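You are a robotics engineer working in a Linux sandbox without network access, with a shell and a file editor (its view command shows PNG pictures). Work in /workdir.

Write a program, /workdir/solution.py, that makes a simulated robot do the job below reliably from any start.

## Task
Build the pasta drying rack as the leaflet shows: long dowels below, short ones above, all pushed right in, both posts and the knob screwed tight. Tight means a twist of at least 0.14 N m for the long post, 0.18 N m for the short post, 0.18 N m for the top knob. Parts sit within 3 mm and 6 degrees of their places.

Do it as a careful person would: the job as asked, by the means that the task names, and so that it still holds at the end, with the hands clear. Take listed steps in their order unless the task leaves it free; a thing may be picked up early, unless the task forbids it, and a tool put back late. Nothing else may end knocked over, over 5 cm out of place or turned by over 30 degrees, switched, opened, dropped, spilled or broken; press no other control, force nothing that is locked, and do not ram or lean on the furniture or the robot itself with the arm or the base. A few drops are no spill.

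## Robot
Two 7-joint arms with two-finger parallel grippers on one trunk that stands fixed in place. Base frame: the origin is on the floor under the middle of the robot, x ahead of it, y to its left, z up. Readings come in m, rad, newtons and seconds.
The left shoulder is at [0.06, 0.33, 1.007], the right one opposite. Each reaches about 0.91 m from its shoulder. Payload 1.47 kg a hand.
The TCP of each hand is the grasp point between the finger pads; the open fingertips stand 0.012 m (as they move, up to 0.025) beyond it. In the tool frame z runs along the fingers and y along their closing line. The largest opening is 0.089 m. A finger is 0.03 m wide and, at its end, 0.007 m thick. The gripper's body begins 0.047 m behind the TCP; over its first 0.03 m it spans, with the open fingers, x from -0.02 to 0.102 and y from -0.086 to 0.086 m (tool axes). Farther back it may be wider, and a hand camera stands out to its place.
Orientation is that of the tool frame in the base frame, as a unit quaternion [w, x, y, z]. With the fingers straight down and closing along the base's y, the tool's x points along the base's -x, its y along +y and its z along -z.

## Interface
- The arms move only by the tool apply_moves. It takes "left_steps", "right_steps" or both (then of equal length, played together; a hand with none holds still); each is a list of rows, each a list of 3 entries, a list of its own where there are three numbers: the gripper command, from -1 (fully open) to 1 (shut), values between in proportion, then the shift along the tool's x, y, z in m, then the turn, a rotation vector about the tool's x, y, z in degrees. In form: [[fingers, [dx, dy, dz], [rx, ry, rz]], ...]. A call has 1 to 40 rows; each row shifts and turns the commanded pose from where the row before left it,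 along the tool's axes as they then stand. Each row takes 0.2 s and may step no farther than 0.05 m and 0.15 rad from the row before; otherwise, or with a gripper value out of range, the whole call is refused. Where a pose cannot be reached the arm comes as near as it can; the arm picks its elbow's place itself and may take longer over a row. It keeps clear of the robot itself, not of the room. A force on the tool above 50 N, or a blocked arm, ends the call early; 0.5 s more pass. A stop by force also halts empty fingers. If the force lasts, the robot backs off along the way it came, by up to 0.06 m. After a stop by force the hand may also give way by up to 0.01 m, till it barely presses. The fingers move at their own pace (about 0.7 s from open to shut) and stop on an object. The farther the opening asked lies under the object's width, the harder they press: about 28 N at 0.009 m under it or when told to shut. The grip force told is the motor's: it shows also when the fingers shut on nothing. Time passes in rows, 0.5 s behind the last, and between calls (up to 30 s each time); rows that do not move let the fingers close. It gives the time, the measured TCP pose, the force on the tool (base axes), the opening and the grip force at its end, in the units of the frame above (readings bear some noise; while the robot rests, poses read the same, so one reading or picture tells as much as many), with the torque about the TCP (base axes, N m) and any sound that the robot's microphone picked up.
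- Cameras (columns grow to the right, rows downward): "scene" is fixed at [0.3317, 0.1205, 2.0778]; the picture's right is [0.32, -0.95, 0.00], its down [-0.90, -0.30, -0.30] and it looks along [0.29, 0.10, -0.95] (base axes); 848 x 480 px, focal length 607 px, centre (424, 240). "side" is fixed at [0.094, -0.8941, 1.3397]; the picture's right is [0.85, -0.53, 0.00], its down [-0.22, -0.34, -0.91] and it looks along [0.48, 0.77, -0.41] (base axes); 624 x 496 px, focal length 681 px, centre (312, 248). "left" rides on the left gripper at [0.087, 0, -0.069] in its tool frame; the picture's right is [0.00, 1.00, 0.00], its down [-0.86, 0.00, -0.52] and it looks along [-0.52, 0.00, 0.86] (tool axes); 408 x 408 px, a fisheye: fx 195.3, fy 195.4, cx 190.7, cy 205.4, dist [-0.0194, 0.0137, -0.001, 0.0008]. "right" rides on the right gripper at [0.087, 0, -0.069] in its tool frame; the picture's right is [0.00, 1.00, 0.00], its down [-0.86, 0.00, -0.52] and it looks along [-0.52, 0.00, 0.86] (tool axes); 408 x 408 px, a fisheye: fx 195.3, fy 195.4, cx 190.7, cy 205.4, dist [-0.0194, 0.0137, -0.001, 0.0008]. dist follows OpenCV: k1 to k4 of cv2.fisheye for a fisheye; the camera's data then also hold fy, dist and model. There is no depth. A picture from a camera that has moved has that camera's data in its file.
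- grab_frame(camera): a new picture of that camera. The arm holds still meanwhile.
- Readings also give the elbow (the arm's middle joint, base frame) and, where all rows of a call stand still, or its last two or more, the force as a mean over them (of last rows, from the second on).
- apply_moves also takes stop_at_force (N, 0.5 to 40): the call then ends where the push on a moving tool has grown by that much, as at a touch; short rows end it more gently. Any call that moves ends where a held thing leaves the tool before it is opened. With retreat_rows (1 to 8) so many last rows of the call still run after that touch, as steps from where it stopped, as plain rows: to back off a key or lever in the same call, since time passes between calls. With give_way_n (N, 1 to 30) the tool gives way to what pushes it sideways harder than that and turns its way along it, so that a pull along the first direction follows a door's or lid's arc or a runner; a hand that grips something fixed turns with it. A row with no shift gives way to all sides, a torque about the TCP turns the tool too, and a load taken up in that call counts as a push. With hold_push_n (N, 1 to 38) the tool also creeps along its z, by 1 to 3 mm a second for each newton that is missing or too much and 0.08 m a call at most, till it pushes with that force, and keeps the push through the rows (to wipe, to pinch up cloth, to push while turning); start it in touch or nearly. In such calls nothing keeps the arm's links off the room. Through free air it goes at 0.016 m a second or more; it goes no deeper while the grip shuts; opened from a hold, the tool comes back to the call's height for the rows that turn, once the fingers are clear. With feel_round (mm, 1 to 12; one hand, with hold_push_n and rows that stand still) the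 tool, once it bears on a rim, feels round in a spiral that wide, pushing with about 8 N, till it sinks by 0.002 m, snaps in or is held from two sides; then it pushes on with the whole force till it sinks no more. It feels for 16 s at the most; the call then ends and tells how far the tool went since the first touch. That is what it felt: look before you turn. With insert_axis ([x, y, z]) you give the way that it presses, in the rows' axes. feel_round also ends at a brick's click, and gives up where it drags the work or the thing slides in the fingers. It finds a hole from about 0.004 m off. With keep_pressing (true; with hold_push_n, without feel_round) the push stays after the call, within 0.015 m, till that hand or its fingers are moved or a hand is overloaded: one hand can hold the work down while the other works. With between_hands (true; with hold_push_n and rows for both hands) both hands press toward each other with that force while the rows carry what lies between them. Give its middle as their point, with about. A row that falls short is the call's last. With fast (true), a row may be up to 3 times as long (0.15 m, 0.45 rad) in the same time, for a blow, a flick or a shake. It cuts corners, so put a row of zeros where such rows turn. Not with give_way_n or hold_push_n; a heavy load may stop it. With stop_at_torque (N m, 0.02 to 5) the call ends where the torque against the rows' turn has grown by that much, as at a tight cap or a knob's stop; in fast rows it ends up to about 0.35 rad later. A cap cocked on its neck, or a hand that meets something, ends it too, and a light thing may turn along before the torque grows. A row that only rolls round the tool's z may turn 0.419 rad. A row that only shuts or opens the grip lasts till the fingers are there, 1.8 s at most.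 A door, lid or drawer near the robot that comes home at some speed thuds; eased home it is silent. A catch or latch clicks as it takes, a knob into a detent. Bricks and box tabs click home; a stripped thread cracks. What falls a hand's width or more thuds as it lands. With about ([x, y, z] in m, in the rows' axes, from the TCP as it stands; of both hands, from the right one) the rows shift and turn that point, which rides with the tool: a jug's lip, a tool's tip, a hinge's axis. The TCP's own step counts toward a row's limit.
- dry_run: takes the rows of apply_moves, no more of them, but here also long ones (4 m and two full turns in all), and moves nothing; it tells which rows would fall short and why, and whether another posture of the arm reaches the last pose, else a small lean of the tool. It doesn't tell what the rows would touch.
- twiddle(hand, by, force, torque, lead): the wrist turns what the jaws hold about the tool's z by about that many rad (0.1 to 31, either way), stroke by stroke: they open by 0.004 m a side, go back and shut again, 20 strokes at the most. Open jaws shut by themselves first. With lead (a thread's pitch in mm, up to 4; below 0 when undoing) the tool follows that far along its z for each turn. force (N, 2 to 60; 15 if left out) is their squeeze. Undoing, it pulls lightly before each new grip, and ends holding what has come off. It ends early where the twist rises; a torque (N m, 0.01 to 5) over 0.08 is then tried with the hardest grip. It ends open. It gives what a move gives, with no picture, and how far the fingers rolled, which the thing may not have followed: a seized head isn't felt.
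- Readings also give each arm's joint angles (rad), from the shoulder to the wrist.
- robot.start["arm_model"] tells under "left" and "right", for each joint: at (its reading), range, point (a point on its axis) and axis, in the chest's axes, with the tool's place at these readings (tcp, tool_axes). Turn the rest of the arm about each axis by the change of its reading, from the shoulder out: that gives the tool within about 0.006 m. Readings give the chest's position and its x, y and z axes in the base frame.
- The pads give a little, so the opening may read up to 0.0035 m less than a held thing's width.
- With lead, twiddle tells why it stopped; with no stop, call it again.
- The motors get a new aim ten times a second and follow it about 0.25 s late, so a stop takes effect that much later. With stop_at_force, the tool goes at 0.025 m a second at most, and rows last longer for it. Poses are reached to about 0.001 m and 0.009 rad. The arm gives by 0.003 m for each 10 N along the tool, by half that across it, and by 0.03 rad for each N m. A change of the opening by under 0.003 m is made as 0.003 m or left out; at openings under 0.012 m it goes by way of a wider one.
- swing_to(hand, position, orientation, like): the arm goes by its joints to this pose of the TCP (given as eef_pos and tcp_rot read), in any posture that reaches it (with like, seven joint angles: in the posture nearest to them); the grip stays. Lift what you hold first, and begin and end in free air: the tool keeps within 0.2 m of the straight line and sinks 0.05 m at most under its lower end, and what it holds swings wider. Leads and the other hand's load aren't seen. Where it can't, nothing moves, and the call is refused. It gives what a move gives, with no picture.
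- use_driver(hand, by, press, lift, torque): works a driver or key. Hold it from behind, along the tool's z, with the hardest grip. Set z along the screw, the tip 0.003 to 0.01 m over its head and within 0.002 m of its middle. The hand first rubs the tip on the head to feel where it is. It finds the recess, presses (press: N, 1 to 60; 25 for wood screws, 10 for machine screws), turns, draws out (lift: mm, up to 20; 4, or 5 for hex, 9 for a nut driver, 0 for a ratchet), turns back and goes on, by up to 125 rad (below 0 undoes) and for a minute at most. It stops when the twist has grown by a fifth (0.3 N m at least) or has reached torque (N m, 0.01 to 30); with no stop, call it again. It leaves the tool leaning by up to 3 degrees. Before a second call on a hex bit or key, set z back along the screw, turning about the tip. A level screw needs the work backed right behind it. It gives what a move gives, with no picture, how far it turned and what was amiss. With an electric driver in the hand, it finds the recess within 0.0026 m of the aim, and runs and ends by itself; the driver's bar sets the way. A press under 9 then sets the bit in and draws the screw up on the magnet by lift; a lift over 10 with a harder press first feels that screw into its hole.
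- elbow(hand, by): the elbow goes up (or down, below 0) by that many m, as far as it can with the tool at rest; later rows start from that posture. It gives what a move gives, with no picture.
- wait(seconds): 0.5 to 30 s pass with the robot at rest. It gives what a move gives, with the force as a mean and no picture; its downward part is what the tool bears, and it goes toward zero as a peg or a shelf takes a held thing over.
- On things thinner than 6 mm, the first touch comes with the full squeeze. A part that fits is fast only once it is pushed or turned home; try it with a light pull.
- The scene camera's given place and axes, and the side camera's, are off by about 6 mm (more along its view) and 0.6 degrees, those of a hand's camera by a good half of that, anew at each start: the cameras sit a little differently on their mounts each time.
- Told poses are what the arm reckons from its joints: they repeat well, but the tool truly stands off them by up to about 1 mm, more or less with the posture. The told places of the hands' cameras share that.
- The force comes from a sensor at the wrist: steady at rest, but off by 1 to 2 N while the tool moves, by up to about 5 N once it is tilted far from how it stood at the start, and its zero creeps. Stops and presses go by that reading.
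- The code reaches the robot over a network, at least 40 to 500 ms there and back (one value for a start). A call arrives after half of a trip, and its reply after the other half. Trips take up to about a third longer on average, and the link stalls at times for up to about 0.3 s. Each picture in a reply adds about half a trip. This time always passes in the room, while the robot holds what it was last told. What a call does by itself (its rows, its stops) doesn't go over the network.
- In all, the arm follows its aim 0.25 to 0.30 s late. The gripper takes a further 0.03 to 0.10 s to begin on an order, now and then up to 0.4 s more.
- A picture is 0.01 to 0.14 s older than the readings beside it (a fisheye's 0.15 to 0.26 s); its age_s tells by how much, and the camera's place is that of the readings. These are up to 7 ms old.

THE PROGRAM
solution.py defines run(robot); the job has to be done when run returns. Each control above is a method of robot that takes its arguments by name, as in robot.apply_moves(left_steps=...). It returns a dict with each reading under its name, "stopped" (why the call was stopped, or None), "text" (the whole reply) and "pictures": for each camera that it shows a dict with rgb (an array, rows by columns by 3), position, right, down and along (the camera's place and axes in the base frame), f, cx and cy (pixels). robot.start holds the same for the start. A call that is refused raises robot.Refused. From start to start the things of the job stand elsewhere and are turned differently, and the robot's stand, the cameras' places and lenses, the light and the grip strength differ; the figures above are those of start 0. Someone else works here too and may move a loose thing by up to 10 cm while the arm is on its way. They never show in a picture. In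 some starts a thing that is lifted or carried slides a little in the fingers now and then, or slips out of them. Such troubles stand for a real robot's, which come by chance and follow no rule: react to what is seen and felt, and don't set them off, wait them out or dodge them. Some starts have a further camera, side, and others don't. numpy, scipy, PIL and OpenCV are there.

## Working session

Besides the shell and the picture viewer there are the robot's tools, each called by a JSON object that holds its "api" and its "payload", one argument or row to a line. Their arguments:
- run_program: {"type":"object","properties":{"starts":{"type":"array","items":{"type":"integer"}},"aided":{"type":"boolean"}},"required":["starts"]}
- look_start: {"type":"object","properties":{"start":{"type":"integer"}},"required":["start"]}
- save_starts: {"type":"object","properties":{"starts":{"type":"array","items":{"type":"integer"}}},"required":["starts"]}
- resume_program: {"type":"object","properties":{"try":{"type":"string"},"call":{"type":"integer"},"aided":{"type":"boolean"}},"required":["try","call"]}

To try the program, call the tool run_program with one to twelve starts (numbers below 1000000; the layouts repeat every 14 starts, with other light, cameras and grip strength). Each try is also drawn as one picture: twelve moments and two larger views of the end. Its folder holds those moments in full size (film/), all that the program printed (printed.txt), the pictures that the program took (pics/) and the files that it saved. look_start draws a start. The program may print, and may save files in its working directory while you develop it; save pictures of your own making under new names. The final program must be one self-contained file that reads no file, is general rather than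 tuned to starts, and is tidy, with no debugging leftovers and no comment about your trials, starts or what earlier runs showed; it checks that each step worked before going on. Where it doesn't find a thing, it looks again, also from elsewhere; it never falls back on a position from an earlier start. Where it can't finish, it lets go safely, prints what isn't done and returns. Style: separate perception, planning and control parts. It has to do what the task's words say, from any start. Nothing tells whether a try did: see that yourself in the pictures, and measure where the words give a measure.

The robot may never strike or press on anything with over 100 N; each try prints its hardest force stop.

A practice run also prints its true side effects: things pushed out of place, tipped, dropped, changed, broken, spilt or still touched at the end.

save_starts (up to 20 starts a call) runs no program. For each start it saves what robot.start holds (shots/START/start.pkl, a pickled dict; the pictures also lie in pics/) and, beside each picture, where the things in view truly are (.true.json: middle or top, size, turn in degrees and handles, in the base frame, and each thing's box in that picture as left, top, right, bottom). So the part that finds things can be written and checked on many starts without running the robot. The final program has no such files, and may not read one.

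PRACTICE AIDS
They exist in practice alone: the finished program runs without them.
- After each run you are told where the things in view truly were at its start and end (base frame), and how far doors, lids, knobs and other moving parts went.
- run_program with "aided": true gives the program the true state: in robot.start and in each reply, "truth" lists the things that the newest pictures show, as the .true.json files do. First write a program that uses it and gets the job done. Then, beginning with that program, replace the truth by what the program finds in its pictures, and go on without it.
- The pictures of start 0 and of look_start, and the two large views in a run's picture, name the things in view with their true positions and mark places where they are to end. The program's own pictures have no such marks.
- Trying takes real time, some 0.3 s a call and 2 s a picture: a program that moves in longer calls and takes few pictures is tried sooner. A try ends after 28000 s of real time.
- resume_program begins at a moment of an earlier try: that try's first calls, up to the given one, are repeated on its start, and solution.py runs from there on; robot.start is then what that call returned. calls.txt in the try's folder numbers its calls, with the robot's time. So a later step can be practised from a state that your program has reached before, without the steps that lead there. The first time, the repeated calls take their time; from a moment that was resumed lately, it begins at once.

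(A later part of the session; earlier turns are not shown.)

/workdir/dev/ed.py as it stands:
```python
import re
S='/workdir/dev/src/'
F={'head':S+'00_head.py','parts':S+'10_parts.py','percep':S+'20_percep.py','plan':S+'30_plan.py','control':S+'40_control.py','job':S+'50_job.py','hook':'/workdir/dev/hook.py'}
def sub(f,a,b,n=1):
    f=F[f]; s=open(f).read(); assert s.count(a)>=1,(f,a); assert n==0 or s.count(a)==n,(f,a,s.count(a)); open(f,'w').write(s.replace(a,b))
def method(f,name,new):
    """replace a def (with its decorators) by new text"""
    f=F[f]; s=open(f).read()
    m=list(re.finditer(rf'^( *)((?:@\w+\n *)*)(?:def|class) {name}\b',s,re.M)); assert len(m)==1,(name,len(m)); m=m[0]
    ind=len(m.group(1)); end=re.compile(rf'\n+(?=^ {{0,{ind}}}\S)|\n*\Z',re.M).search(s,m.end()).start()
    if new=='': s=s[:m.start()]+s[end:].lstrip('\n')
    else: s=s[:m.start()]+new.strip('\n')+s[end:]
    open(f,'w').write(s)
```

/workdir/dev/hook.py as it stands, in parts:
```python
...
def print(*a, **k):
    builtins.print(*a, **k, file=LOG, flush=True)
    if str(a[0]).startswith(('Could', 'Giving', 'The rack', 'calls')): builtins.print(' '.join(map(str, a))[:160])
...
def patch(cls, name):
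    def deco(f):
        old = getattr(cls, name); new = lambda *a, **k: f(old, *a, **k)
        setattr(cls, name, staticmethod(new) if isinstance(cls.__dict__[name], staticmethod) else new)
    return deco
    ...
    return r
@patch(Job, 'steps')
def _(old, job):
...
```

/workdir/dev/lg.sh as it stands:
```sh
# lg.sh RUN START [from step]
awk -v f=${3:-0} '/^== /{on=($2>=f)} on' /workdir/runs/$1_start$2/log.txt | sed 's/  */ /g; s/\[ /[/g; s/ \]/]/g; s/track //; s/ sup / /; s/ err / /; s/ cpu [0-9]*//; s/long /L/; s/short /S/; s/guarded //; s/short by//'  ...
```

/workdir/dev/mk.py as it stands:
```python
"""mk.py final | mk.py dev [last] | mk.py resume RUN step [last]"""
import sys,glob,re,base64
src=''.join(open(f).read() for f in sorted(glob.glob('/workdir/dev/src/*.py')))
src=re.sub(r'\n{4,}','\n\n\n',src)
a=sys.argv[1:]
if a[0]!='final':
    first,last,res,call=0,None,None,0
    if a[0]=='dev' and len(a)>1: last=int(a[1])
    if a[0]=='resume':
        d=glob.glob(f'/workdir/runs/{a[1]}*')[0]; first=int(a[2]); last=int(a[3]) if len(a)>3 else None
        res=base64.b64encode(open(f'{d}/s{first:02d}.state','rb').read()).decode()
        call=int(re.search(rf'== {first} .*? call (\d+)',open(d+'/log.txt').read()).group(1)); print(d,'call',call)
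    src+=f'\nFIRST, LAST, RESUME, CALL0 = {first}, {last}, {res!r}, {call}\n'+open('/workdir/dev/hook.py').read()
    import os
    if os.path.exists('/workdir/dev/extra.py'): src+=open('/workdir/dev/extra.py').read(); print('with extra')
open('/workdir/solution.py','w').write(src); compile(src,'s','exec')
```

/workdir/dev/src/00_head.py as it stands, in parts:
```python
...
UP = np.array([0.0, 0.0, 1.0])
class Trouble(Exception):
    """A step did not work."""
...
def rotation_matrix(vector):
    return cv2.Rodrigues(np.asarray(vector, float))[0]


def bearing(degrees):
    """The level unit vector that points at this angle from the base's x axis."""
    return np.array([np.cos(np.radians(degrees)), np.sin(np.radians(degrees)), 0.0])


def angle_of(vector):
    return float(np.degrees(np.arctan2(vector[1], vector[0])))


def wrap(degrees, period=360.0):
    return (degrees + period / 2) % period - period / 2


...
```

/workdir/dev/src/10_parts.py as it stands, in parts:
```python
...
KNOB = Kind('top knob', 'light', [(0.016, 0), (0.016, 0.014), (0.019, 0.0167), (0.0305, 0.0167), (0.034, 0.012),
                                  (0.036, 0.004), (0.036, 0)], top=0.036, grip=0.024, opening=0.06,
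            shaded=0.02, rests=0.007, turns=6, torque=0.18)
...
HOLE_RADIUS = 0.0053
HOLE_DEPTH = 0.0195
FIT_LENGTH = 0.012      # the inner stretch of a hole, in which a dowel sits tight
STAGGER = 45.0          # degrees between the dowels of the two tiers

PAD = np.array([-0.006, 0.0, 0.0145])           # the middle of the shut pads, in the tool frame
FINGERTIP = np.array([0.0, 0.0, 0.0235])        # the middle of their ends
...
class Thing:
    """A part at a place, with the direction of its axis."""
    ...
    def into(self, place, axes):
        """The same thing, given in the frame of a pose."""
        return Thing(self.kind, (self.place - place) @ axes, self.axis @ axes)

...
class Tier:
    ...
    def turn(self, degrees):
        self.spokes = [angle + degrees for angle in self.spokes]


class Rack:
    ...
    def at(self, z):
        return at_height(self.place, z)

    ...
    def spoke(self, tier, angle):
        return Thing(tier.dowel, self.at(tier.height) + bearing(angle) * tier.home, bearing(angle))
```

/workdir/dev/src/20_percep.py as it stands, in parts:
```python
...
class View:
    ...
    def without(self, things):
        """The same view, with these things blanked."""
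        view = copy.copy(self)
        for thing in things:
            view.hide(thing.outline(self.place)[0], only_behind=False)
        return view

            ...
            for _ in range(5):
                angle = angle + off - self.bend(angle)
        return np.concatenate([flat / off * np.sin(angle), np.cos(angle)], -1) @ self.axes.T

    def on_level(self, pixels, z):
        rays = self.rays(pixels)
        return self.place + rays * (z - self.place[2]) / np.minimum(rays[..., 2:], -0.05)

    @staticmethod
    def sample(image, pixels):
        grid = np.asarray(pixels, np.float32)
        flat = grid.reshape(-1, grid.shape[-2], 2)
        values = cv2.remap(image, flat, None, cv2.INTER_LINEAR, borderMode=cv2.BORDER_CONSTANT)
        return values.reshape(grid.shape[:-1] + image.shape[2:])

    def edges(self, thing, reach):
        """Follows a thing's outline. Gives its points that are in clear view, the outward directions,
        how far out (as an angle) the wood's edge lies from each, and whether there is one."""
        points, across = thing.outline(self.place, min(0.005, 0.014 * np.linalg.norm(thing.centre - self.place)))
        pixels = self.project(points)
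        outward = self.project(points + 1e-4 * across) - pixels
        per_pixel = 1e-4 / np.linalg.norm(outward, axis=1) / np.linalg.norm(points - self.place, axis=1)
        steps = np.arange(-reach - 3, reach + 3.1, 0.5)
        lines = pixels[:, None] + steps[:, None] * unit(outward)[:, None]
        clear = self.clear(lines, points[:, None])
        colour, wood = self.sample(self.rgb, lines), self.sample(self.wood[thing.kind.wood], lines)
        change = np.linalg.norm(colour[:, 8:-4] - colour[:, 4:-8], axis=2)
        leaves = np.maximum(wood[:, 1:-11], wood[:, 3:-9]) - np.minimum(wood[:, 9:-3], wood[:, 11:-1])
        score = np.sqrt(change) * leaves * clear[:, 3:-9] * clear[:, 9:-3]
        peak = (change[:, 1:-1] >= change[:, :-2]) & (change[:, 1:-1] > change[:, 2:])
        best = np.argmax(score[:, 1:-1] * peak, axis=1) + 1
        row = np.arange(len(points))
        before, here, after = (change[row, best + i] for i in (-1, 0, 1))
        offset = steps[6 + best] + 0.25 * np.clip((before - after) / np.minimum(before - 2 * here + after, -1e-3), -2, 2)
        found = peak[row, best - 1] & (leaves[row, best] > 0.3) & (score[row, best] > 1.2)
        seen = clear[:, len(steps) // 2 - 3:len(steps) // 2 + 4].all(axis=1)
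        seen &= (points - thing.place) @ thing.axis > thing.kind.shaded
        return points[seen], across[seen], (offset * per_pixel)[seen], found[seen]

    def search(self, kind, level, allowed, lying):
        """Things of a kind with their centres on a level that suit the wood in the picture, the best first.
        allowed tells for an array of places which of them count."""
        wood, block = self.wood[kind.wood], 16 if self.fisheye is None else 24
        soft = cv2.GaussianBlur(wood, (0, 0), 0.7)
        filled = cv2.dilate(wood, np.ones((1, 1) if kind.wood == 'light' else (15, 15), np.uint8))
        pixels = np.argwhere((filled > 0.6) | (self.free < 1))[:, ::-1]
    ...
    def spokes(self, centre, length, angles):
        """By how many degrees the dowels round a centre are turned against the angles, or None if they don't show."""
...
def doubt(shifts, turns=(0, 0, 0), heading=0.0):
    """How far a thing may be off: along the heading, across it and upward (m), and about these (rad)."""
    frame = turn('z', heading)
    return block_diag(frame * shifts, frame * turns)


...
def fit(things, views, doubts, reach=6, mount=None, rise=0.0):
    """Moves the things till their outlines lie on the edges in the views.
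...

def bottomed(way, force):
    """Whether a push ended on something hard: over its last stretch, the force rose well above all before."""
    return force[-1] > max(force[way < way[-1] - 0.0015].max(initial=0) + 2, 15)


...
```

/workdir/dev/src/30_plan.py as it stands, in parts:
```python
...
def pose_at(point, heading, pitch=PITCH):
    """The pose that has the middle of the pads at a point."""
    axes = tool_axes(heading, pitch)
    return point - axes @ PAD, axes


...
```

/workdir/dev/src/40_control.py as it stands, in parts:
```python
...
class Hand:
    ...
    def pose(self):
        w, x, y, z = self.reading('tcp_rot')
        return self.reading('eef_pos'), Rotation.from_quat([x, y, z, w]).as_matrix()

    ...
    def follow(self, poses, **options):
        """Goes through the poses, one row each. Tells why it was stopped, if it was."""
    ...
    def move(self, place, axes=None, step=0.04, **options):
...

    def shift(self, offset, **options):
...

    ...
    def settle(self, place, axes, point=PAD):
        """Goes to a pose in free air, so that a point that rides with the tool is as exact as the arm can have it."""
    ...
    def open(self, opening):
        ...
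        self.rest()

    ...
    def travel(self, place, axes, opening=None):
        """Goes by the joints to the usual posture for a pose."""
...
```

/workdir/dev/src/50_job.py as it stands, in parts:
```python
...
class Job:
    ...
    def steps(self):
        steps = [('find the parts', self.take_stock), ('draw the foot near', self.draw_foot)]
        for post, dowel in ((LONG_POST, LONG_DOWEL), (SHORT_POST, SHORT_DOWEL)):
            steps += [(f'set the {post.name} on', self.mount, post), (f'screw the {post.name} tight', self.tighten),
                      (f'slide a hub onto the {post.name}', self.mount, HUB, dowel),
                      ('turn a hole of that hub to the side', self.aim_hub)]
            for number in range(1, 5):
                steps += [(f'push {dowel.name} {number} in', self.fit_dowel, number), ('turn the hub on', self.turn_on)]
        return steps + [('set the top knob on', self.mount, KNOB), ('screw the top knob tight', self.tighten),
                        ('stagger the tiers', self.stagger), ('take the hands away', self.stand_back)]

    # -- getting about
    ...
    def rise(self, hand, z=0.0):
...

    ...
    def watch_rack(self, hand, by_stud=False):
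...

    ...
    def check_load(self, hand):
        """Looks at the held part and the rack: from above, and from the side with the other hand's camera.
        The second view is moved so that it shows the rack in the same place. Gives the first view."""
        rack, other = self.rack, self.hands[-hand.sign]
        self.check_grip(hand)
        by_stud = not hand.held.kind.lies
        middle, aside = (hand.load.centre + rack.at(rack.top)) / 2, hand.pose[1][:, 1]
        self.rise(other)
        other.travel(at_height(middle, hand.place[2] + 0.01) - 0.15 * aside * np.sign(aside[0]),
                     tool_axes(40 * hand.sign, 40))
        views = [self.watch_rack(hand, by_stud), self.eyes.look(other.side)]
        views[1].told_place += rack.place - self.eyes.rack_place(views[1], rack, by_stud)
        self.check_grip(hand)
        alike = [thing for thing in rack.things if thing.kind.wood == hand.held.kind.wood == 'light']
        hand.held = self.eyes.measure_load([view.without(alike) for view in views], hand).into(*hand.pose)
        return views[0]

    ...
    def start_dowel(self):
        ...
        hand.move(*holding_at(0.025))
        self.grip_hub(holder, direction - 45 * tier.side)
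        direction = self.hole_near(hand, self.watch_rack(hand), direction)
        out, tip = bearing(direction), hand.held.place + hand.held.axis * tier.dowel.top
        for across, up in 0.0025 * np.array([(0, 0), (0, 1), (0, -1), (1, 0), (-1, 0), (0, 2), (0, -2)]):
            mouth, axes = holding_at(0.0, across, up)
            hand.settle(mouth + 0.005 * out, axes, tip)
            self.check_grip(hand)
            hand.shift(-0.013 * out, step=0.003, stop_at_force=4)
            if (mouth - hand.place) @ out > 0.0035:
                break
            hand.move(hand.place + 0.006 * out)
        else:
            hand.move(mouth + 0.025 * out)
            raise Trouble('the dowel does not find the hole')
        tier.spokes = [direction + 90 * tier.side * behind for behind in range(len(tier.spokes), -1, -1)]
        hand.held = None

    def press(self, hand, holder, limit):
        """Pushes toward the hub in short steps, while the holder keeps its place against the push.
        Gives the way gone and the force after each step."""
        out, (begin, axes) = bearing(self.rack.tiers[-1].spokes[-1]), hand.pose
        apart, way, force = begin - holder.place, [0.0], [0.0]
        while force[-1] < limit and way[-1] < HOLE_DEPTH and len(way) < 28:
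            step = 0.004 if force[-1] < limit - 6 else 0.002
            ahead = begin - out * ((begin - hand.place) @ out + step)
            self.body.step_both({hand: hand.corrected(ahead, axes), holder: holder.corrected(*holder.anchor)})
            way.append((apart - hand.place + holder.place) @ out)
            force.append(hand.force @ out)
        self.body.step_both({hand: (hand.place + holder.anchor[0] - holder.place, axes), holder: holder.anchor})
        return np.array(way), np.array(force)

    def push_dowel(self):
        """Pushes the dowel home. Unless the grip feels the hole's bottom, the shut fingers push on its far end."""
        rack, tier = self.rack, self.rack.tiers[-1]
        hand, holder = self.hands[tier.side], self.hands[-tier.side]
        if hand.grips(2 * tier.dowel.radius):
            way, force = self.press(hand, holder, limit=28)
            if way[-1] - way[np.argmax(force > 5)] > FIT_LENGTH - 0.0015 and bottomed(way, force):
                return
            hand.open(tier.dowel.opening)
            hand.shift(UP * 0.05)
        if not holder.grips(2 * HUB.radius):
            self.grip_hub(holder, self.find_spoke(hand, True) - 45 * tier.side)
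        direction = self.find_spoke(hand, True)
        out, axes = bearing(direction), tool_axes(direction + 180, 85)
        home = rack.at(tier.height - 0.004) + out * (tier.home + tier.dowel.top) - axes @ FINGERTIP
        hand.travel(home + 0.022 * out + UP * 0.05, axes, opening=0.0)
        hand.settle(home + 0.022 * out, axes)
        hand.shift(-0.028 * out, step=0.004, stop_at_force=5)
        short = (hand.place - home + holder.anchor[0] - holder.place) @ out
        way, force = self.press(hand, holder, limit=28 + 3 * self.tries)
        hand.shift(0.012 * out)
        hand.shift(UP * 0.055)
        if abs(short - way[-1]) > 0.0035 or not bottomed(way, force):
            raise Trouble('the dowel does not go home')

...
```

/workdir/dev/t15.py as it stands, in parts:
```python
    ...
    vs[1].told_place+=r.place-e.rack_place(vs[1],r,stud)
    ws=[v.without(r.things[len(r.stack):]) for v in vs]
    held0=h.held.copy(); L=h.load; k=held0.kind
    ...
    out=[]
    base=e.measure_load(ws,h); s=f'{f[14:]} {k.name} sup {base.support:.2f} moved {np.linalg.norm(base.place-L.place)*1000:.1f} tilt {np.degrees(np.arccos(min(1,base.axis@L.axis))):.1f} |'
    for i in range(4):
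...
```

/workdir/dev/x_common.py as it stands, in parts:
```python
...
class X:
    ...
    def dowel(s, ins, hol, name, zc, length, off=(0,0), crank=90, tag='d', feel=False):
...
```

```bash
cd /workdir; cat > /tmp/e.py <<'E'
exec(open('/workdir/dev/ed.py').read())
method('percep','measure_load','''
    @staticmethod
    def measure_load(views, hand):
        """Measures how the part in the hand sits, from above and from the side. Between the pads it can slide,
        and tilt about their closing line; either is believed only if it explains the pictures clearly better."""
        closing, known = hand.pose[1][:, 1], hand.load
        heading, pad = angle_of(np.cross(UP, closing)), hand.place + hand.pose[1] @ PAD
        along, across = np.meshgrid(np.arange(-0.036, 0.037, 0.003), np.arange(-0.012, 0.013, 0.003))

        def slid(tilt):
            swivel = rotation_matrix(closing * np.radians(tilt))
            guess = Thing(known.kind, pad + swivel @ (known.place - pad), swivel @ known.axis)
            shifts = along.reshape(-1, 1) * guess.axis + across.reshape(-1, 1) * np.cross(closing, guess.axis)
            contrast, count = sum(view.contrast(guess, shifts) for view in views)
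            scores = contrast / np.maximum(count, 0.7 * count.max() + 1)
            guess.place += shifts[np.argmax(scores)]
            return scores.max(), guess

        straight = slid(0)[1]
        tilted = [guess for _, guess in sorted(map(slid, range(-24, 25, 3)), key=lambda each: -each[0])[:3]]
        for guess in tilted:
            fit([guess], views[1:], [doubt((0.004, 0.001, 0.004), (0, 0.05, 0), heading)])
        for guess in [straight] + tilted:
            fit([guess], views, [doubt((0.004, 0.0005, 0.004), (0, 0.003, 0.005 * known.lying), heading)])
        fit([known], views, [doubt((0.002, 0.0005, 0.0007), (0, 0.003, 0.005 * known.lying), heading)])
        for guess in (straight, max(tilted, key=lambda each: each.support)):
            if guess.support > known.support + 0.15:
                known = guess
        return known
''')
sub('job',"""        alike = [thing for thing in rack.things if thing.kind.wood == hand.held.kind.wood == 'light']
        hand.held = self.eyes.measure_load([view.without(alike) for view in views], hand).into(*hand.pose)
""","""        alike = [thing for thing in rack.things if thing.kind.lies and hand.held.kind.wood == 'light']
        hand.held = self.eyes.measure_load([view.without(alike) for view in views], hand).into(*hand.pose)
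""")
E
python /tmp/e.py; sed -i 's/ws=\[v.without(r.things\[len(r.stack):\]) for v in vs\]/ws=[v.without(r.things[len(r.stack):] if h.held.kind.wood=="light" else []) for v in vs]/; s/s+=. %.1f\/%.1f.%(\(.*\))$/s+=" %.1f\/%.1f(%.0f)"%(\1,np.degrees(np.arccos(min(1,ax@held0.axis))))/' dev/t15.py; python dev/t15.py 031,032,034
```

```text
031_start13/v004.pkl long post sup 0.77 moved 1.0 tilt 0.0 | 0.2/0.0(0) 0.2/0.1(15) 0.2/0.0(0) 0.2/0.1(13)
031_start13/v010.pkl hub sup 0.73 moved 0.2 tilt 0.0 | 0.1/0.0(0) 0.4/0.8(10) 0.1/0.0(0) 0.2/0.8(11)
031_start13/v020.pkl long dowel sup 0.79 moved 0.5 tilt 0.1 | 0.0/0.0(0) 0.0/0.1(14) 0.1/0.0(0) 0.1/0.1(7)
032_start12/v020.pkl long post sup 0.78 moved 1.6 tilt 0.2 | 0.7/0.0(0) 0.6/0.3(4) 0.7/0.0(0) 0.7/0.3(12)
032_start12/v026.pkl hub sup 0.74 moved 1.3 tilt 0.0 | 1.0/0.0(0) 2.4/7.8(8) 1.1/0.0(0) 0.9/0.5(9)
032_start7/v020.pkl long post sup 0.74 moved 0.6 tilt 0.1 | 0.2/0.0(0) 0.1/0.1(2) 0.2/0.0(0) 0.1/0.0(12)
032_start7/v026.pkl hub sup 0.61 moved 1.2 tilt 0.0 | 0.4/0.0(0) 0.4/2.2(2) 0.9/0.0(0) 0.6/0.1(0)
032_start7/v034.pkl long dowel sup 0.73 moved 1.1 tilt 0.2 | 0.0/0.0(0) 0.2/0.3(13) 0.1/0.0(0) 0.2/0.5(11)
032_start7/v040.pkl long dowel sup 0.78 moved 1.1 tilt 0.1 | 0.1/0.0(0) 0.3/0.5(10) 0.1/0.0(0) 7.4/1.2(1)
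032_start7/v046.pkl long dowel sup 0.82 moved 1.2 tilt 0.1 | 0.2/0.0(0) 0.3/0.2(14) 0.2/0.0(0) 0.2/0.0(13)
032_start7/v052.pkl long dowel sup 0.78 moved 1.2 tilt 0.1 | 0.2/0.0(0) 1.0/1.8(2) 0.2/0.0(0) 0.2/0.2(6)
032_start7/v060.pkl short post sup 0.66 moved 0.6 tilt 0.1 | 0.5/0.0(0) 0.7/0.7(3) 0.5/0.0(0) 3.0/2.7(3)
032_start7/v066.pkl hub sup 0.69 moved 0.4 tilt 0.0 | 0.1/0.0(0) 1.5/8.4(10) 0.1/0.0(0) 1.0/4.6(5)
034_start7/v004.pkl short dowel sup 0.82 moved 0.9 tilt 0.1 | 0.2/0.0(0) 0.6/1.3(13) 0.3/0.0(0) 1.9/5.7(6)
034_start7/v012.pkl short dowel sup 0.93 moved 0.9 tilt 0.2 | 1.4/0.1(0) 1.6/1.8(15) 1.1/0.1(0) 0.3/3.4(14)
034_start7/v020.pkl short dowel sup 0.88 moved 0.6 tilt 0.1 | 0.3/0.0(0) 0.5/1.0(5) 0.3/0.0(0) 0.9/2.3(2)
034_start7/v028.pkl short dowel sup 0.85 moved 0.6 tilt 0.1 | 0.1/0.0(0) 0.5/2.1(2) 0.0/0.0(0) 2.0/9.4(9)
034_start7/v034.pkl top knob sup 0.80 moved 0.7 tilt 0.0 | 0.3/0.0(0) 7.0/12.8(13) 0.3/0.0(0) 3.3/6.8(7)
```

```bash
cd /workdir; cat > /tmp/e.py <<'E'
exec(open('/workdir/dev/ed.py').read())
sub('percep',"""        for guess in (straight, max(tilted, key=lambda each: each.support)):
            if guess.support > known.support + 0.15:
                known = guess
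        return known
""","""        if straight.support > known.support + 0.15 * (np.linalg.norm(straight.place - known.place) < 0.003):
            known = straight
        tilted = max(tilted, key=lambda each: each.support)
        return tilted if tilted.support > max(known.support, straight.support) + 0.12 else known
""")
method('percep','bottomed','''
def bottomed(way, force, margin):
    """Whether a push ended on something hard: over its last stretch, the force rose by a margin above all before."""
    way, force = np.array(way), np.array(force)
    return force[-1] > max(force[way < way[-1] - 0.0015].max(initial=0) + margin, 22)


def went_home(way, force):
    """Whether a push took a dowel through the whole tight stretch of its hole, and onto the bottom."""
    return way[-1] - way[np.argmax(np.array(force) > 5)] > FIT_LENGTH - 0.0015 and bottomed(way, force, 4)
''')
sub('job',"while force[-1] < limit and way[-1] < HOLE_DEPTH and len(way) < 28:","while force[-1] < limit and way[-1] < HOLE_DEPTH and len(way) < 28 and not went_home(way, force):")
sub('job',"        return np.array(way), np.array(force)\n","        return way, force\n")
sub('job',"""            way, force = self.press(hand, holder, limit=28)
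            if way[-1] - way[np.argmax(force > 5)] > FIT_LENGTH - 0.0015 and bottomed(way, force):
""","""            if went_home(*self.press(hand, holder, limit=28)):
""")
sub('job',"limit=28 + 3 * self.tries","limit=30 + 3 * self.tries")
sub('job',"not bottomed(way, force):","not bottomed(way, force, 2):")
sub('job',"""            hand.shift(-0.013 * out, step=0.003, stop_at_force=4)
            if (mouth - hand.place) @ out > 0.0035:
                break
            hand.move(hand.place + 0.006 * out)
""","""            hand.shift(-0.018 * out, step=0.003, stop_at_force=7)
            if (mouth - hand.place + holder.place - holder.anchor[0]) @ out > 0.0033:
                break
            hand.move(mouth + 0.005 * out)
""")
method('job','stagger','''
    def stagger_error(self, hand):
        """Looks down on both tiers. Gives the degrees by which the upper one is off the middle between the lower dowels."""
        rack, (lower, upper) = self.rack, self.rack.tiers
        angle = upper.spokes[-1]
        hand.travel(*pose_at(rack.at(upper.height + 0.06) + 0.12 * bearing(angle), angle + 180), upper.dowel.opening)
        view = self.watch_rack(hand)
        for tier in (upper, lower):
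            turned = view.spokes(rack.at(tier.height), tier.dowel.length, tier.spokes)
            if turned is None:
                raise Trouble(f'the {tier.dowel.name}s do not show')
            tier.turn(turned)
            view = view.without(rack.spoke(tier, each) for each in tier.spokes)
        return wrap(upper.spokes[0] - lower.spokes[0] - STAGGER, 90)

    def stagger(self):
        """Nudges the upper tier round with open fingers, while it still turns freely."""
        tier = self.rack.tiers[-1]
        hand, radius = self.hands[tier.side], tier.home + tier.dowel.top - 0.015
        play = np.degrees((tier.dowel.opening / 2 - tier.dowel.radius) / (radius - 0.012))

        def astride(angle, up=0.0):
            return pose_at(self.rack.at(tier.height + up) + radius * bearing(angle), angle + 180)

        for nudges in range(4):
            by = KNOB_DRAG - self.stagger_error(hand)
            if abs(by) < 1.5 + 0.5 * nudges:
                return
            angle = tier.spokes[-1]
            hand.move(*astride(angle, 0.04))
            hand.settle(*astride(angle))
            sweep = by + play * np.sign(by)
            hand.follow([astride(angle + sweep * share) for share in np.linspace(0, 1, int(abs(sweep)) + 8)])
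            hand.move(*astride(angle + by))
            tier.turn(by)
            self.rise(hand)
        raise Trouble('the upper tier does not turn')
''')
sub('job',"""        return steps + [('set the top knob on', self.mount, KNOB), ('screw the top knob tight', self.tighten),
                        ('stagger the tiers', self.stagger), ('take the hands away', self.stand_back)]
""","""        return steps + [('stagger the tiers', self.stagger), ('set the top knob on', self.mount, KNOB),
                        ('screw the top knob tight', self.tighten), ('take the hands away', self.stand_back)]
""")
sub('parts',"STAGGER = 45.0          # degrees between the dowels of the two tiers\n","STAGGER = 45.0          # degrees between the dowels of the two tiers\nKNOB_DRAG = 2.5         # degrees by which the knob takes the hub along as it gets tight\n")
sub('parts',"HOLE_DEPTH = 0.0195","HOLE_DEPTH = 0.0185")
sub('hook',"@patch(Job, 'steps')","""@patch(Job, 'stagger_error')
def _(old, *a):
    r = old(*a); print('    stagger %.1f' % r); return r
@patch(Job, 'steps')""")
E
python /tmp/e.py; python dev/mk.py dev; grep -n HOLE_DEPTH dev/src/*
```

```text
dev/src/10_parts.py:48:HOLE_DEPTH = 0.0185
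dev/src/10_parts.py:143:        self.home = HUB.radius - HOLE_DEPTH + dowel.length / 2    # from the axis to the middle of a dowel
dev/src/50_job.py:393:            middle = rack.at(tier.height + up) + turn('z', direction) @ [tier.home + HOLE_DEPTH + gap, across, 0]
dev/src/50_job.py:422:        while force[-1] < limit and way[-1] < HOLE_DEPTH and len(way) < 28 and not went_home(way, force):
```

{"api": "run_program", "payload": {
  "starts": [1,3,12],
  "aided": true
}}

```text
start 1: the program ran to its end; ended at 1459 s after 1160 calls; force stops 0; side effects: none; picture: runs/036_start1/film.png
truly, at the start (base frame, m): drying rack foot middle [0.702, 0.139, 0.757], turned -87.0 degrees; hub middle [0.617, 0.328, 0.758], turned -86.0 degrees; long dowel middle [0.672, 0.397, 0.761], turned -86.0 degrees; long dowel middle [0.669, 0.437, 0.761], turned -86.0 degrees; long dowel middle [0.667, 0.477, 0.761], turned -86.0 degrees; long dowel middle [0.664, 0.517, 0.761], turned -86.0 degrees; hub middle [0.61, -0.055, 0.758], turned -90.0 degrees; short dowel middle [0.67, -0.12, 0.761], turned -90.0 degrees; short dowel middle [0.67, -0.16, 0.761], turned -90.0 degrees; short dowel middle [0.67, -0.2, 0.761], turned -90.0 degrees; short dowel middle [0.67, -0.24, 0.761], turned -90.0 degrees; long post middle [0.801, 0.346, 0.816], turned -86.0 degrees; short post middle [0.795, -0.06, 0.795], turned -90.0 degrees; top knob middle [0.705, -0.06, 0.763], turned -90.0 degrees
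truly, at the end (base frame, m): drying rack foot middle [0.598, 0.143, 0.757], turned -86.0 degrees; hub middle [0.598, 0.144, 0.88], turned 137.0 degrees; long dowel middle [0.657, 0.208, 0.879], turned 138.0 degrees; long dowel middle [0.663, 0.084, 0.879], turned 48.0 degrees; long dowel middle [0.538, 0.079, 0.879], turned -42.0 degrees; long dowel middle [0.534, 0.204, 0.879], turned -134.0 degrees; hub middle [0.598, 0.143, 0.968], turned 4.0 degrees; short dowel middle [0.603, 0.076, 0.968], turned 5.0 degrees; short dowel middle [0.67, 0.152, 0.965], turned 98.0 degrees; short dowel middle [0.594, 0.211, 0.967], turned -177.0 degrees; short dowel middle [0.53, 0.139, 0.968], turned -87.0 degrees; long post middle [0.598, 0.143, 0.834], turned -124.0 degrees; short post middle [0.598, 0.143, 0.943], turned -83.0 degrees; top knob middle [0.598, 0.143, 0.999], turned -80.0 degrees
truly, parts that move: white pizza box left side turns from 90 (shut) to 0 (open) degrees: 0 at the start, 0 to 0 on the way, 0 at the end; white pizza box left front ear turns from 90 (shut) to 0 (open) degrees: -0 at the start, -0 to -0 on the way, -0 at the end; white pizza box left back ear turns from 90 (shut) to 0 (open) degrees: 0 at the start, 0 to 0 on the way, 0 at the end
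Could not push short dowel 1 in: the dowel does not go home.
Could not push short dowel 1 in: the dowel does not go home.
Could not push short dowel 1 in: the dowel does not go home.
Could not push short dowel 4 in: the short dowel is out of reach.
The rack is built.
calls 1160 t 1459.3

start 3: the program ran to its end; ended at 415 s after 285 calls; force stops 0; side effects: none; picture: runs/036_start3/film.png
truly, at the start (base frame, m): drying rack foot middle [0.703, -0.012, 0.757], turned 43.0 degrees; hub middle [0.62, 0.205, 0.758], turned -88.0 degrees; long dowel middle [0.678, 0.272, 0.761], turned -88.0 degrees; long dowel middle [0.677, 0.312, 0.761], turned -88.0 degrees; long dowel middle [0.676, 0.352, 0.761], turned -88.0 degrees; long dowel middle [0.675, 0.392, 0.761], turned -88.0 degrees; hub middle [0.61, -0.205, 0.758], turned -90.0 degrees; short dowel middle [0.67, -0.27, 0.761], turned -90.0 degrees; short dowel middle [0.67, -0.31, 0.761], turned -90.0 degrees; short dowel middle [0.67, -0.35, 0.761], turned -90.0 degrees; short dowel middle [0.67, -0.39, 0.761], turned -90.0 degrees; long post middle [0.805, 0.216, 0.816], turned -88.0 degrees; short post middle [0.795, -0.21, 0.795], turned -90.0 degrees; top knob middle [0.705, -0.21, 0.763], turned -90.0 degrees; grey rack tray middle [0.695, -0.295, 0.749], turned -90.0 degrees; blue rack tray middle [0.702, 0.298, 0.749], turned -88.0 degrees
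truly, at the end (base frame, m): drying rack foot middle [0.597, -0.024, 0.757], turned 45.0 degrees; hub middle [0.62, 0.205, 0.758], turned -88.0 degrees; long dowel middle [0.678, 0.272, 0.761], turned -88.0 degrees; long dowel middle [0.677, 0.312, 0.761], turned -88.0 degrees; long dowel middle [0.676, 0.352, 0.761], turned -88.0 degrees; long dowel middle [0.675, 0.392, 0.761], turned -88.0 degrees; hub middle [0.597, -0.024, 0.88], turned -84.0 degrees; short dowel middle [0.67, -0.27, 0.761], turned -90.0 degrees; short dowel middle [0.669, -0.31, 0.761], turned -90.0 degrees; short dowel middle [0.67, -0.35, 0.761], turned -90.0 degrees; short dowel middle [0.669, -0.39, 0.761], turned -90.0 degrees; long post middle [0.597, -0.024, 0.834], turned -117.0 degrees; short post middle [0.795, -0.21, 0.795], turned -90.0 degrees; top knob middle [0.705, -0.21, 0.763], turned -90.0 degrees; juice glass middle [0.6, 0.8, 0.945], turned -90.0 degrees
Could not push long dowel 1 in: the fingers have missed the long dowel.
Could not push long dowel 1 in: the fingers have missed the long dowel.
Could not push long dowel 1 in: the long dowel is out of reach.
Could not push long dowel 1 in: the long dowel is out of reach.
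Giving up. Not done: push long dowel 1 in; turn the hub on; push long dowel 2 in; turn the hub on; push long dowel 3 in; turn the hub on; push long dowel 4 in; 
calls 285 t 414.6

start 12: the program ran to its end; ended at 1060 s after 852 calls; force stops 0; side effects: none; picture: runs/036_start12/film.png
truly, at the start (base frame, m): drying rack foot middle [0.72, 0.155, 0.757], turned -176.0 degrees; hub middle [0.606, 0.361, 0.758], turned -98.0 degrees; long dowel middle [0.674, 0.417, 0.761], turned -98.0 degrees; long dowel middle [0.68, 0.457, 0.761], turned -98.0 degrees; long dowel middle [0.685, 0.496, 0.761], turned -98.0 degrees; long dowel middle [0.691, 0.536, 0.761], turned -98.0 degrees; hub middle [0.61, -0.055, 0.758], turned -90.0 degrees; short dowel middle [0.67, -0.12, 0.761], turned -90.0 degrees; short dowel middle [0.67, -0.16, 0.761], turned -90.0 degrees; short dowel middle [0.67, -0.2, 0.761], turned -90.0 degrees; short dowel middle [0.67, -0.24, 0.761], turned -90.0 degrees; long post middle [0.79, 0.34, 0.816], turned -98.0 degrees; short post middle [0.795, -0.06, 0.795], turned -90.0 degrees; top knob middle [0.705, -0.06, 0.763], turned -90.0 degrees; grey rack tray middle [0.695, -0.145, 0.749], turned -90.0 degrees
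truly, at the end (base frame, m): drying rack foot middle [0.575, 0.204, 0.757], turned -135.0 degrees; hub middle [0.575, 0.204, 0.88], turned -179.0 degrees; long dowel middle [0.573, 0.292, 0.878], turned -179.0 degrees; long dowel middle [0.663, 0.207, 0.878], turned 92.0 degrees; long dowel middle [0.575, 0.116, 0.879], turned 0.0 degrees; long dowel middle [0.487, 0.205, 0.88], turned -90.0 degrees; hub middle [0.575, 0.204, 0.968], turned -160.0 degrees; short dowel middle [0.67, -0.12, 0.761], turned -90.0 degrees; short dowel middle [0.51, 0.183, 0.967], turned -72.0 degrees; short dowel middle [0.6, 0.141, 0.966], turned 22.0 degrees; short dowel middle [0.67, -0.24, 0.761], turned -90.0 degrees; long post middle [0.575, 0.204, 0.834], turned -96.0 degrees; short post middle [0.575, 0.204, 0.943], turned -41.0 degrees; top knob middle [0.705, -0.06, 0.763], turned -90.0 degrees
Could not push short dowel 2 in: the dowel does not go home.
Could not push short dowel 2 in: the dowel does not go home.
Could not push short dowel 2 in: the dowel does not go home.
Could not push short dowel 2 in: the dowel does not go home.
Giving up. Not done: push short dowel 2 in; turn the hub on; push short dowel 3 in; turn the hub on; push short dowel 4 in; turn the hub on; stagger the tiers; 
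calls 852 t 1060.2
```

```bash
cd /workdir; ls runs | tail -3
```

```text
036_start1
036_start12
036_start3
```

```bash
cd /workdir; sh dev/lg.sh 036 1 2 1300 | sed 's/rack #[0-9]* \[[0-9 -]*\] \[[0-9. -]*\];/R/g; s/dyaw [-0-9.]* slope 0.0//g'
```

```text
== 2 set the Lpost on call 97 t 127 | #17 Lpost 1.00 [-0.4 -0.9 0.5]; #18 Lpost 1.00 [-0.6 -1.2 0.5]; R R load moved [-0.4 -1. -0.7] #20 Lpost 0.77 [-1.7 -0.2 -0.3]; l stop Sby [-0.4 0.3 9.] F [-2.3 0. -0.2]; on #21 Lpost 0.86 [1. -0.7 -0.2];
== 3 screw the Lpost tight call 130 t 168 | R stroke 286 [-1 2 14] ; stroke 273 [0 2 15] ; stroke 271 [0 1 15] ; stroke 165 [-2 2 1] stop; twist 0.44 [-0.6 -0.6 10.7] q7 -1.15;
== 4 slide a hub onto the Lpost call 183 t 243 | #23 hub 0.88 [-1.3 0.6 -0.]; #24 hub 0.88 [-0.3 -0.7 -0.1]; R R load moved [-0.1 -0.2 -0.2] #26 hub 0.68 [0.1 -0.2 -0.1]; l stop Sby [0.6 -0. 32.4] F [0. -0.2 -1.2]; l stop Sby [-0.3 0.1 34.] F [0.1 -0.3 -0.8]; l stop Sby [0.5 -0. 15.4] F [1.8 -0.8 -1.2]; on #27 hub 0.70 [0.1 -0.7 -0.1];
== 5 turn a hole of that hub to the side call 232 t 305 | R hole 95.8 -1.2;
== 6 push Ldowel 1 in call 237 t 310 | #29 Ldowel 0.98 [-0.2 -0.6 -0.] ; #30 Ldowel 0.99 [-0.7 -1.4 -0.] ; R R load moved [-0.7 -0. -0.] #32 Ldowel 0.78 [-0.7 1.1 0.3] ; hole 96.0 -1.0; R R hole 95.5 -1.5; l end Sby [0. 5.1 0.8] F [-1.9 6.1 -0.3]; press -0.2/10 -0.2/14 0.0/19 0.3/23 0.7/25 1.0/27 4.3/27 5.5/27 7.2/28 9.9/29; R spokes 0.0 -0.5; l stop Sby [-0.7 10.2 -0.1] F [-0.4 1.1 -1.]; press 0.1/5 0.1/9 0.1/14 0.2/18 0.3/23 0.5/28 3.2/28 4.5/30 4.7/32;
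== 7 turn the hub on call 317 t 400 | R spokes 0.2 -0.3;
== 8 push Ldowel 2 in call 332 t 421 | #37 Ldowel 1.00 [-1.1 -1.2 -0.] ; #38 Ldowel 0.99 [-1.1 -1.6 -0.] ; R R load moved [-1. 0. -0.4] #40 Ldowel 0.80 [-0.8 1.2 -0.4] ; hole 89.2 -0.8; R R hole 89.8 -0.2; l end Sby [-0.1 5.5 0.7] F [-1.1 6.6 -0.3]; press 0.1/11 0.3/15 0.4/19 0.5/23 2.2/23 5.4/23 7.5/23 9.3/23 10.6/24 12.4/24 12.3/26 12.4/29;
== 9 turn the hub on call 380 t 475 |
== 10 push Ldowel 3 in call 388 t 489 | #43 Ldowel 0.98 [-0.6 -0.5 -0.] ; #44 Ldowel 0.97 [-0.6 -1.2 -0.] ; R R load moved [-0.7 0.3 -0.1] #46 Ldowel 0.79 [-0.5 1.2 -0.3] dyaw -0.1 slope 0.3; hole 89.5 0.5; R R hole 89.2 -0.8; l end Sby [0.4 4.2 0.9] F [-0.3 5.9 -0.2]; press 0.2/10 0.0/14 4.4/14 9.4/14 10.9/16 10.8/19 10.9/23;
== 11 turn the hub on call 432 t 538 |
== 12 push Ldowel 4 in call 440 t 554 | #49 Ldowel 0.98 [-0.3 -0.3 -0.] ; #50 Ldowel 0.99 [-0.7 -1. -0.] ; R R load moved [-0.5 -0.3 -0.4] #52 Ldowel 0.76 [-0.6 0.7 -0.2] ; hole 89.7 -0.3; R R hole 88.5 -1.5; l end Sby [0.3 5.3 0.8] F [-1.3 5.4 0.1]; press 0.2/10 0.3/14 0.4/17 4.1/19 9.6/18 11.9/19 12.3/22 12.4/24;
== 13 turn the hub on call 490 t 609 |
== 14 set the Spost on call 498 t 622 | #55 Spost 1.00 [-0.7 -1.5 0.]; #56 Spost 0.96 [-0.4 -1.1 0.]; R R load moved [0. 0.1 -0.8] #58 Spost 0.68 [0. -1.2 -0.5]; r stop Sby [-0.6 0.1 9.2] F [-0.3 -1.9 0.6]; on #59 Spost 0.87 [0.1 -0.4 -1.3];
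== 15 screw the Spost tight call 533 t 669 | R stroke 296 [2 1 10] ; stroke 290 [-2 2 16] ; stroke 289 [1 2 14] ; stroke 167 [-2 0 0] stop; twist 0.38 [-0.4 -1.7 10.9] q7 -0.89;
== 16 slide a hub onto the Spost call 583 t 741 | #61 hub 0.67 [0.1 -0.7 0.1]; #62 hub 0.91 [0.2 -1. 0.2]; R R load moved [0.2 -0.1 0.] #64 hub 0.77 [-0.3 -1.5 -0.1]; r stop Sby [0.1 0.3 31.9] F [-0.5 -2.4 -1.1]; r stop Sby [0.2 0.3 35.5] F [0.2 -2. 0.2]; r stop Sby [0.7 0.8 10.2] F [1.8 -0.8 1.6]; on #65 hub 0.77 [-0.3 -1.3 -0.7];
== 17 turn a hole of that hub to the side call 624 t 796 | R hole -57.9 0.1; R R hole -93.2 0.8;
== 18 push Sdowel 1 in call 646 t 823 | #69 Sdowel 1.00 [-0.6 -1.1 -0.] ; #70 Sdowel 1.00 [0.1 -1.1 -0.] ; R R load moved [0.3 -0.3 0.2] #72 Sdowel 0.91 [0.1 -0.5 -0.8] dyaw -0.3 slope -0.1; hole -93.6 0.4; R R hole -93.1 -0.1; r stop Sby [-0.3 -6.2 1.5] F [-0.4 -3.1 0.3]; press 0.3/8 0.4/13 0.5/18 1.4/22 1.4/25 1.6/29; R spokes 0.2 0.2; r stop Sby [-0.3 -17.2 -0.5] F [0.4 -3. -1.]; press 0.5/8 0.8/13 0.9/18 1.0/23 1.3/27 4.7/29 6.4/29 8.2/30 8.5/31;Could not push Sdowel 1 in: the dowel does not go home.;
== 18 push Sdowel 1 in call 726 t 913 | R spokes -8.0 -0.8; R R spokes 0.2 -0.6; r stop Sby [-1.4 -11. -1.] F [0.1 -3.5 -0.7]; press -0.0/7 0.4/11 0.6/17 0.7/22 0.7/27 0.8/31 1.0/35;Could not push Sdowel 1 in: the dowel does not go home.;
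== 18 push Sdowel 1 in call 767 t 960 | R spokes 1.0 -0.6; R R spokes 0.2 -0.3; r stop Sby [-0.8 -10. 0.1] F [-0.1 -3.2 -0.9]; press 0.0/7 0.3/12 0.4/17 0.5/21 0.9/26 1.2/31 0.5/35 7.7/33 7.6/36;Could not push Sdowel 1 in: the dowel does not go home.;
== 18 push Sdowel 1 in call 810 t 1010 | R spokes 3.2 -1.1; R R spokes 0.2 -0.8; r stop Sby [-0.2 -10.4 0.5] F [-0.2 -4.1 -1.]; press 0.6/7 0.7/11 1.0/17 1.0/21 1.0/26 1.2/30 5.6/31 5.8/37 6.3/40;
== 19 turn the hub on call 842 t 1045 | R spokes 1.8 -1.1;
== 20 push Sdowel 2 in call 856 t 1065 | #86 Sdowel 1.00 [-0.4 -0.3 -0.] ; #87 Sdowel 1.00 [0.1 -0.3 -0.] ; R R load moved [0.4 0.7 0.1] #89 Sdowel 0.95 [0.6 0.1 0.] dyaw -0.3 slope -0.1; hole -94.7 1.3; R R hole -95.0 1.0; r stop Sby [-0. -6.3 0.5] F [-0.3 -3.4 0.2]; press -0.3/8 0.4/13 1.0/18 6.0/20 12.3/18 13.5/20 13.5/23 13.7/25;
== 21 turn the hub on call 901 t 1114 |
== 22 push Sdowel 3 in call 908 t 1126 | #92 Sdowel 1.00 [-0.4 0.3 0.] ; #93 Sdowel 1.00 [0.3 -0.4 0.] ; R R load moved [0.2 0.3 0.1] #95 Sdowel 0.92 [0.1 -0.3 -0.2] dyaw 0.1 slope -0.1; hole -87.5 0.5; R R hole -85.6 1.4; r stop Sby [1. -7.5 0.5] F [0.3 -3.6 -0.4]; press 0.2/7 -0.0/11 0.1/16 0.6/21 5.1/22 10.7/20 12.6/21 13.1/24 13.5/26;
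== 23 turn the hub on call 956 t 1181 |
== 24 push Sdowel 4 in call 963 t 1193 |Could not push Sdowel 4 in: the short dowel is out of reach.;
== 24 push Sdowel 4 in call 971 t 1203 | #99 Sdowel 1.00 [-0.3 -1.4 0.] ; #100 Sdowel 0.92 [0.4 -1.5 -0.] ; R R load moved [0.5 -0.2 -0.1] #102 Sdowel 0.92 [0.3 -0.2 0.2] ; hole -87.8 0.2; R R hole -87.9 0.1; r stop Sby [1.1 -5.8 -0.1] F [0.8 -3.8 0.6]; press 0.4/8 0.5/13 0.1/18 1.2/22 4.5/24 9.1/22 10.4/24 13.3/24 14.1/26 14.3/28 14.7/29;
== 25 turn the hub on call 1025 t 1264 |
== 26 stagger the tiers call 1031 t 1272 | R spokes -0.5 -0.4; spokes 1.2 0.2; stagger 0.2; R spokes 0.2 -0.6; spokes 0.0 0.2; stagger 2.8;
== 27 set the top knob on call 1043 t 1286 | #107 top knob 1.00 [-0.5 -0.3 -0.]; #108 top knob 1.00 [-0.4 -0.6 -0.]; R R load moved [0. -0.1 -0.] #110 top knob 0.85 [-0.2 -0.8 -0.2]; r stop Sby [-0.6 0.1 10.8] F [0.4 -2.4 0.8]; on #111 top knob 0.78 [0.6 -0.8 -1.1];
== 28 screw the top knob tight call 1072 t 1321 | R stroke 299 [2 0 12] ; stroke 295 [2 1 12] ; stroke 295 [0 2 13] ; stroke 297 [0 1 12] ; stroke 297 [1 2 11] ; stroke 297 [1 0 11] ; stroke 298 [3 0 11] ; stroke 23 [-1 1 -1] stop; twist 0.36 [-2.8 -0.6 12.2] q7 1.85;
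== 29 take the hands away call 1154 t 1451 |The rack is built.;calls 1160 t 1459.3;spot [595. 137.5 740.3];
```

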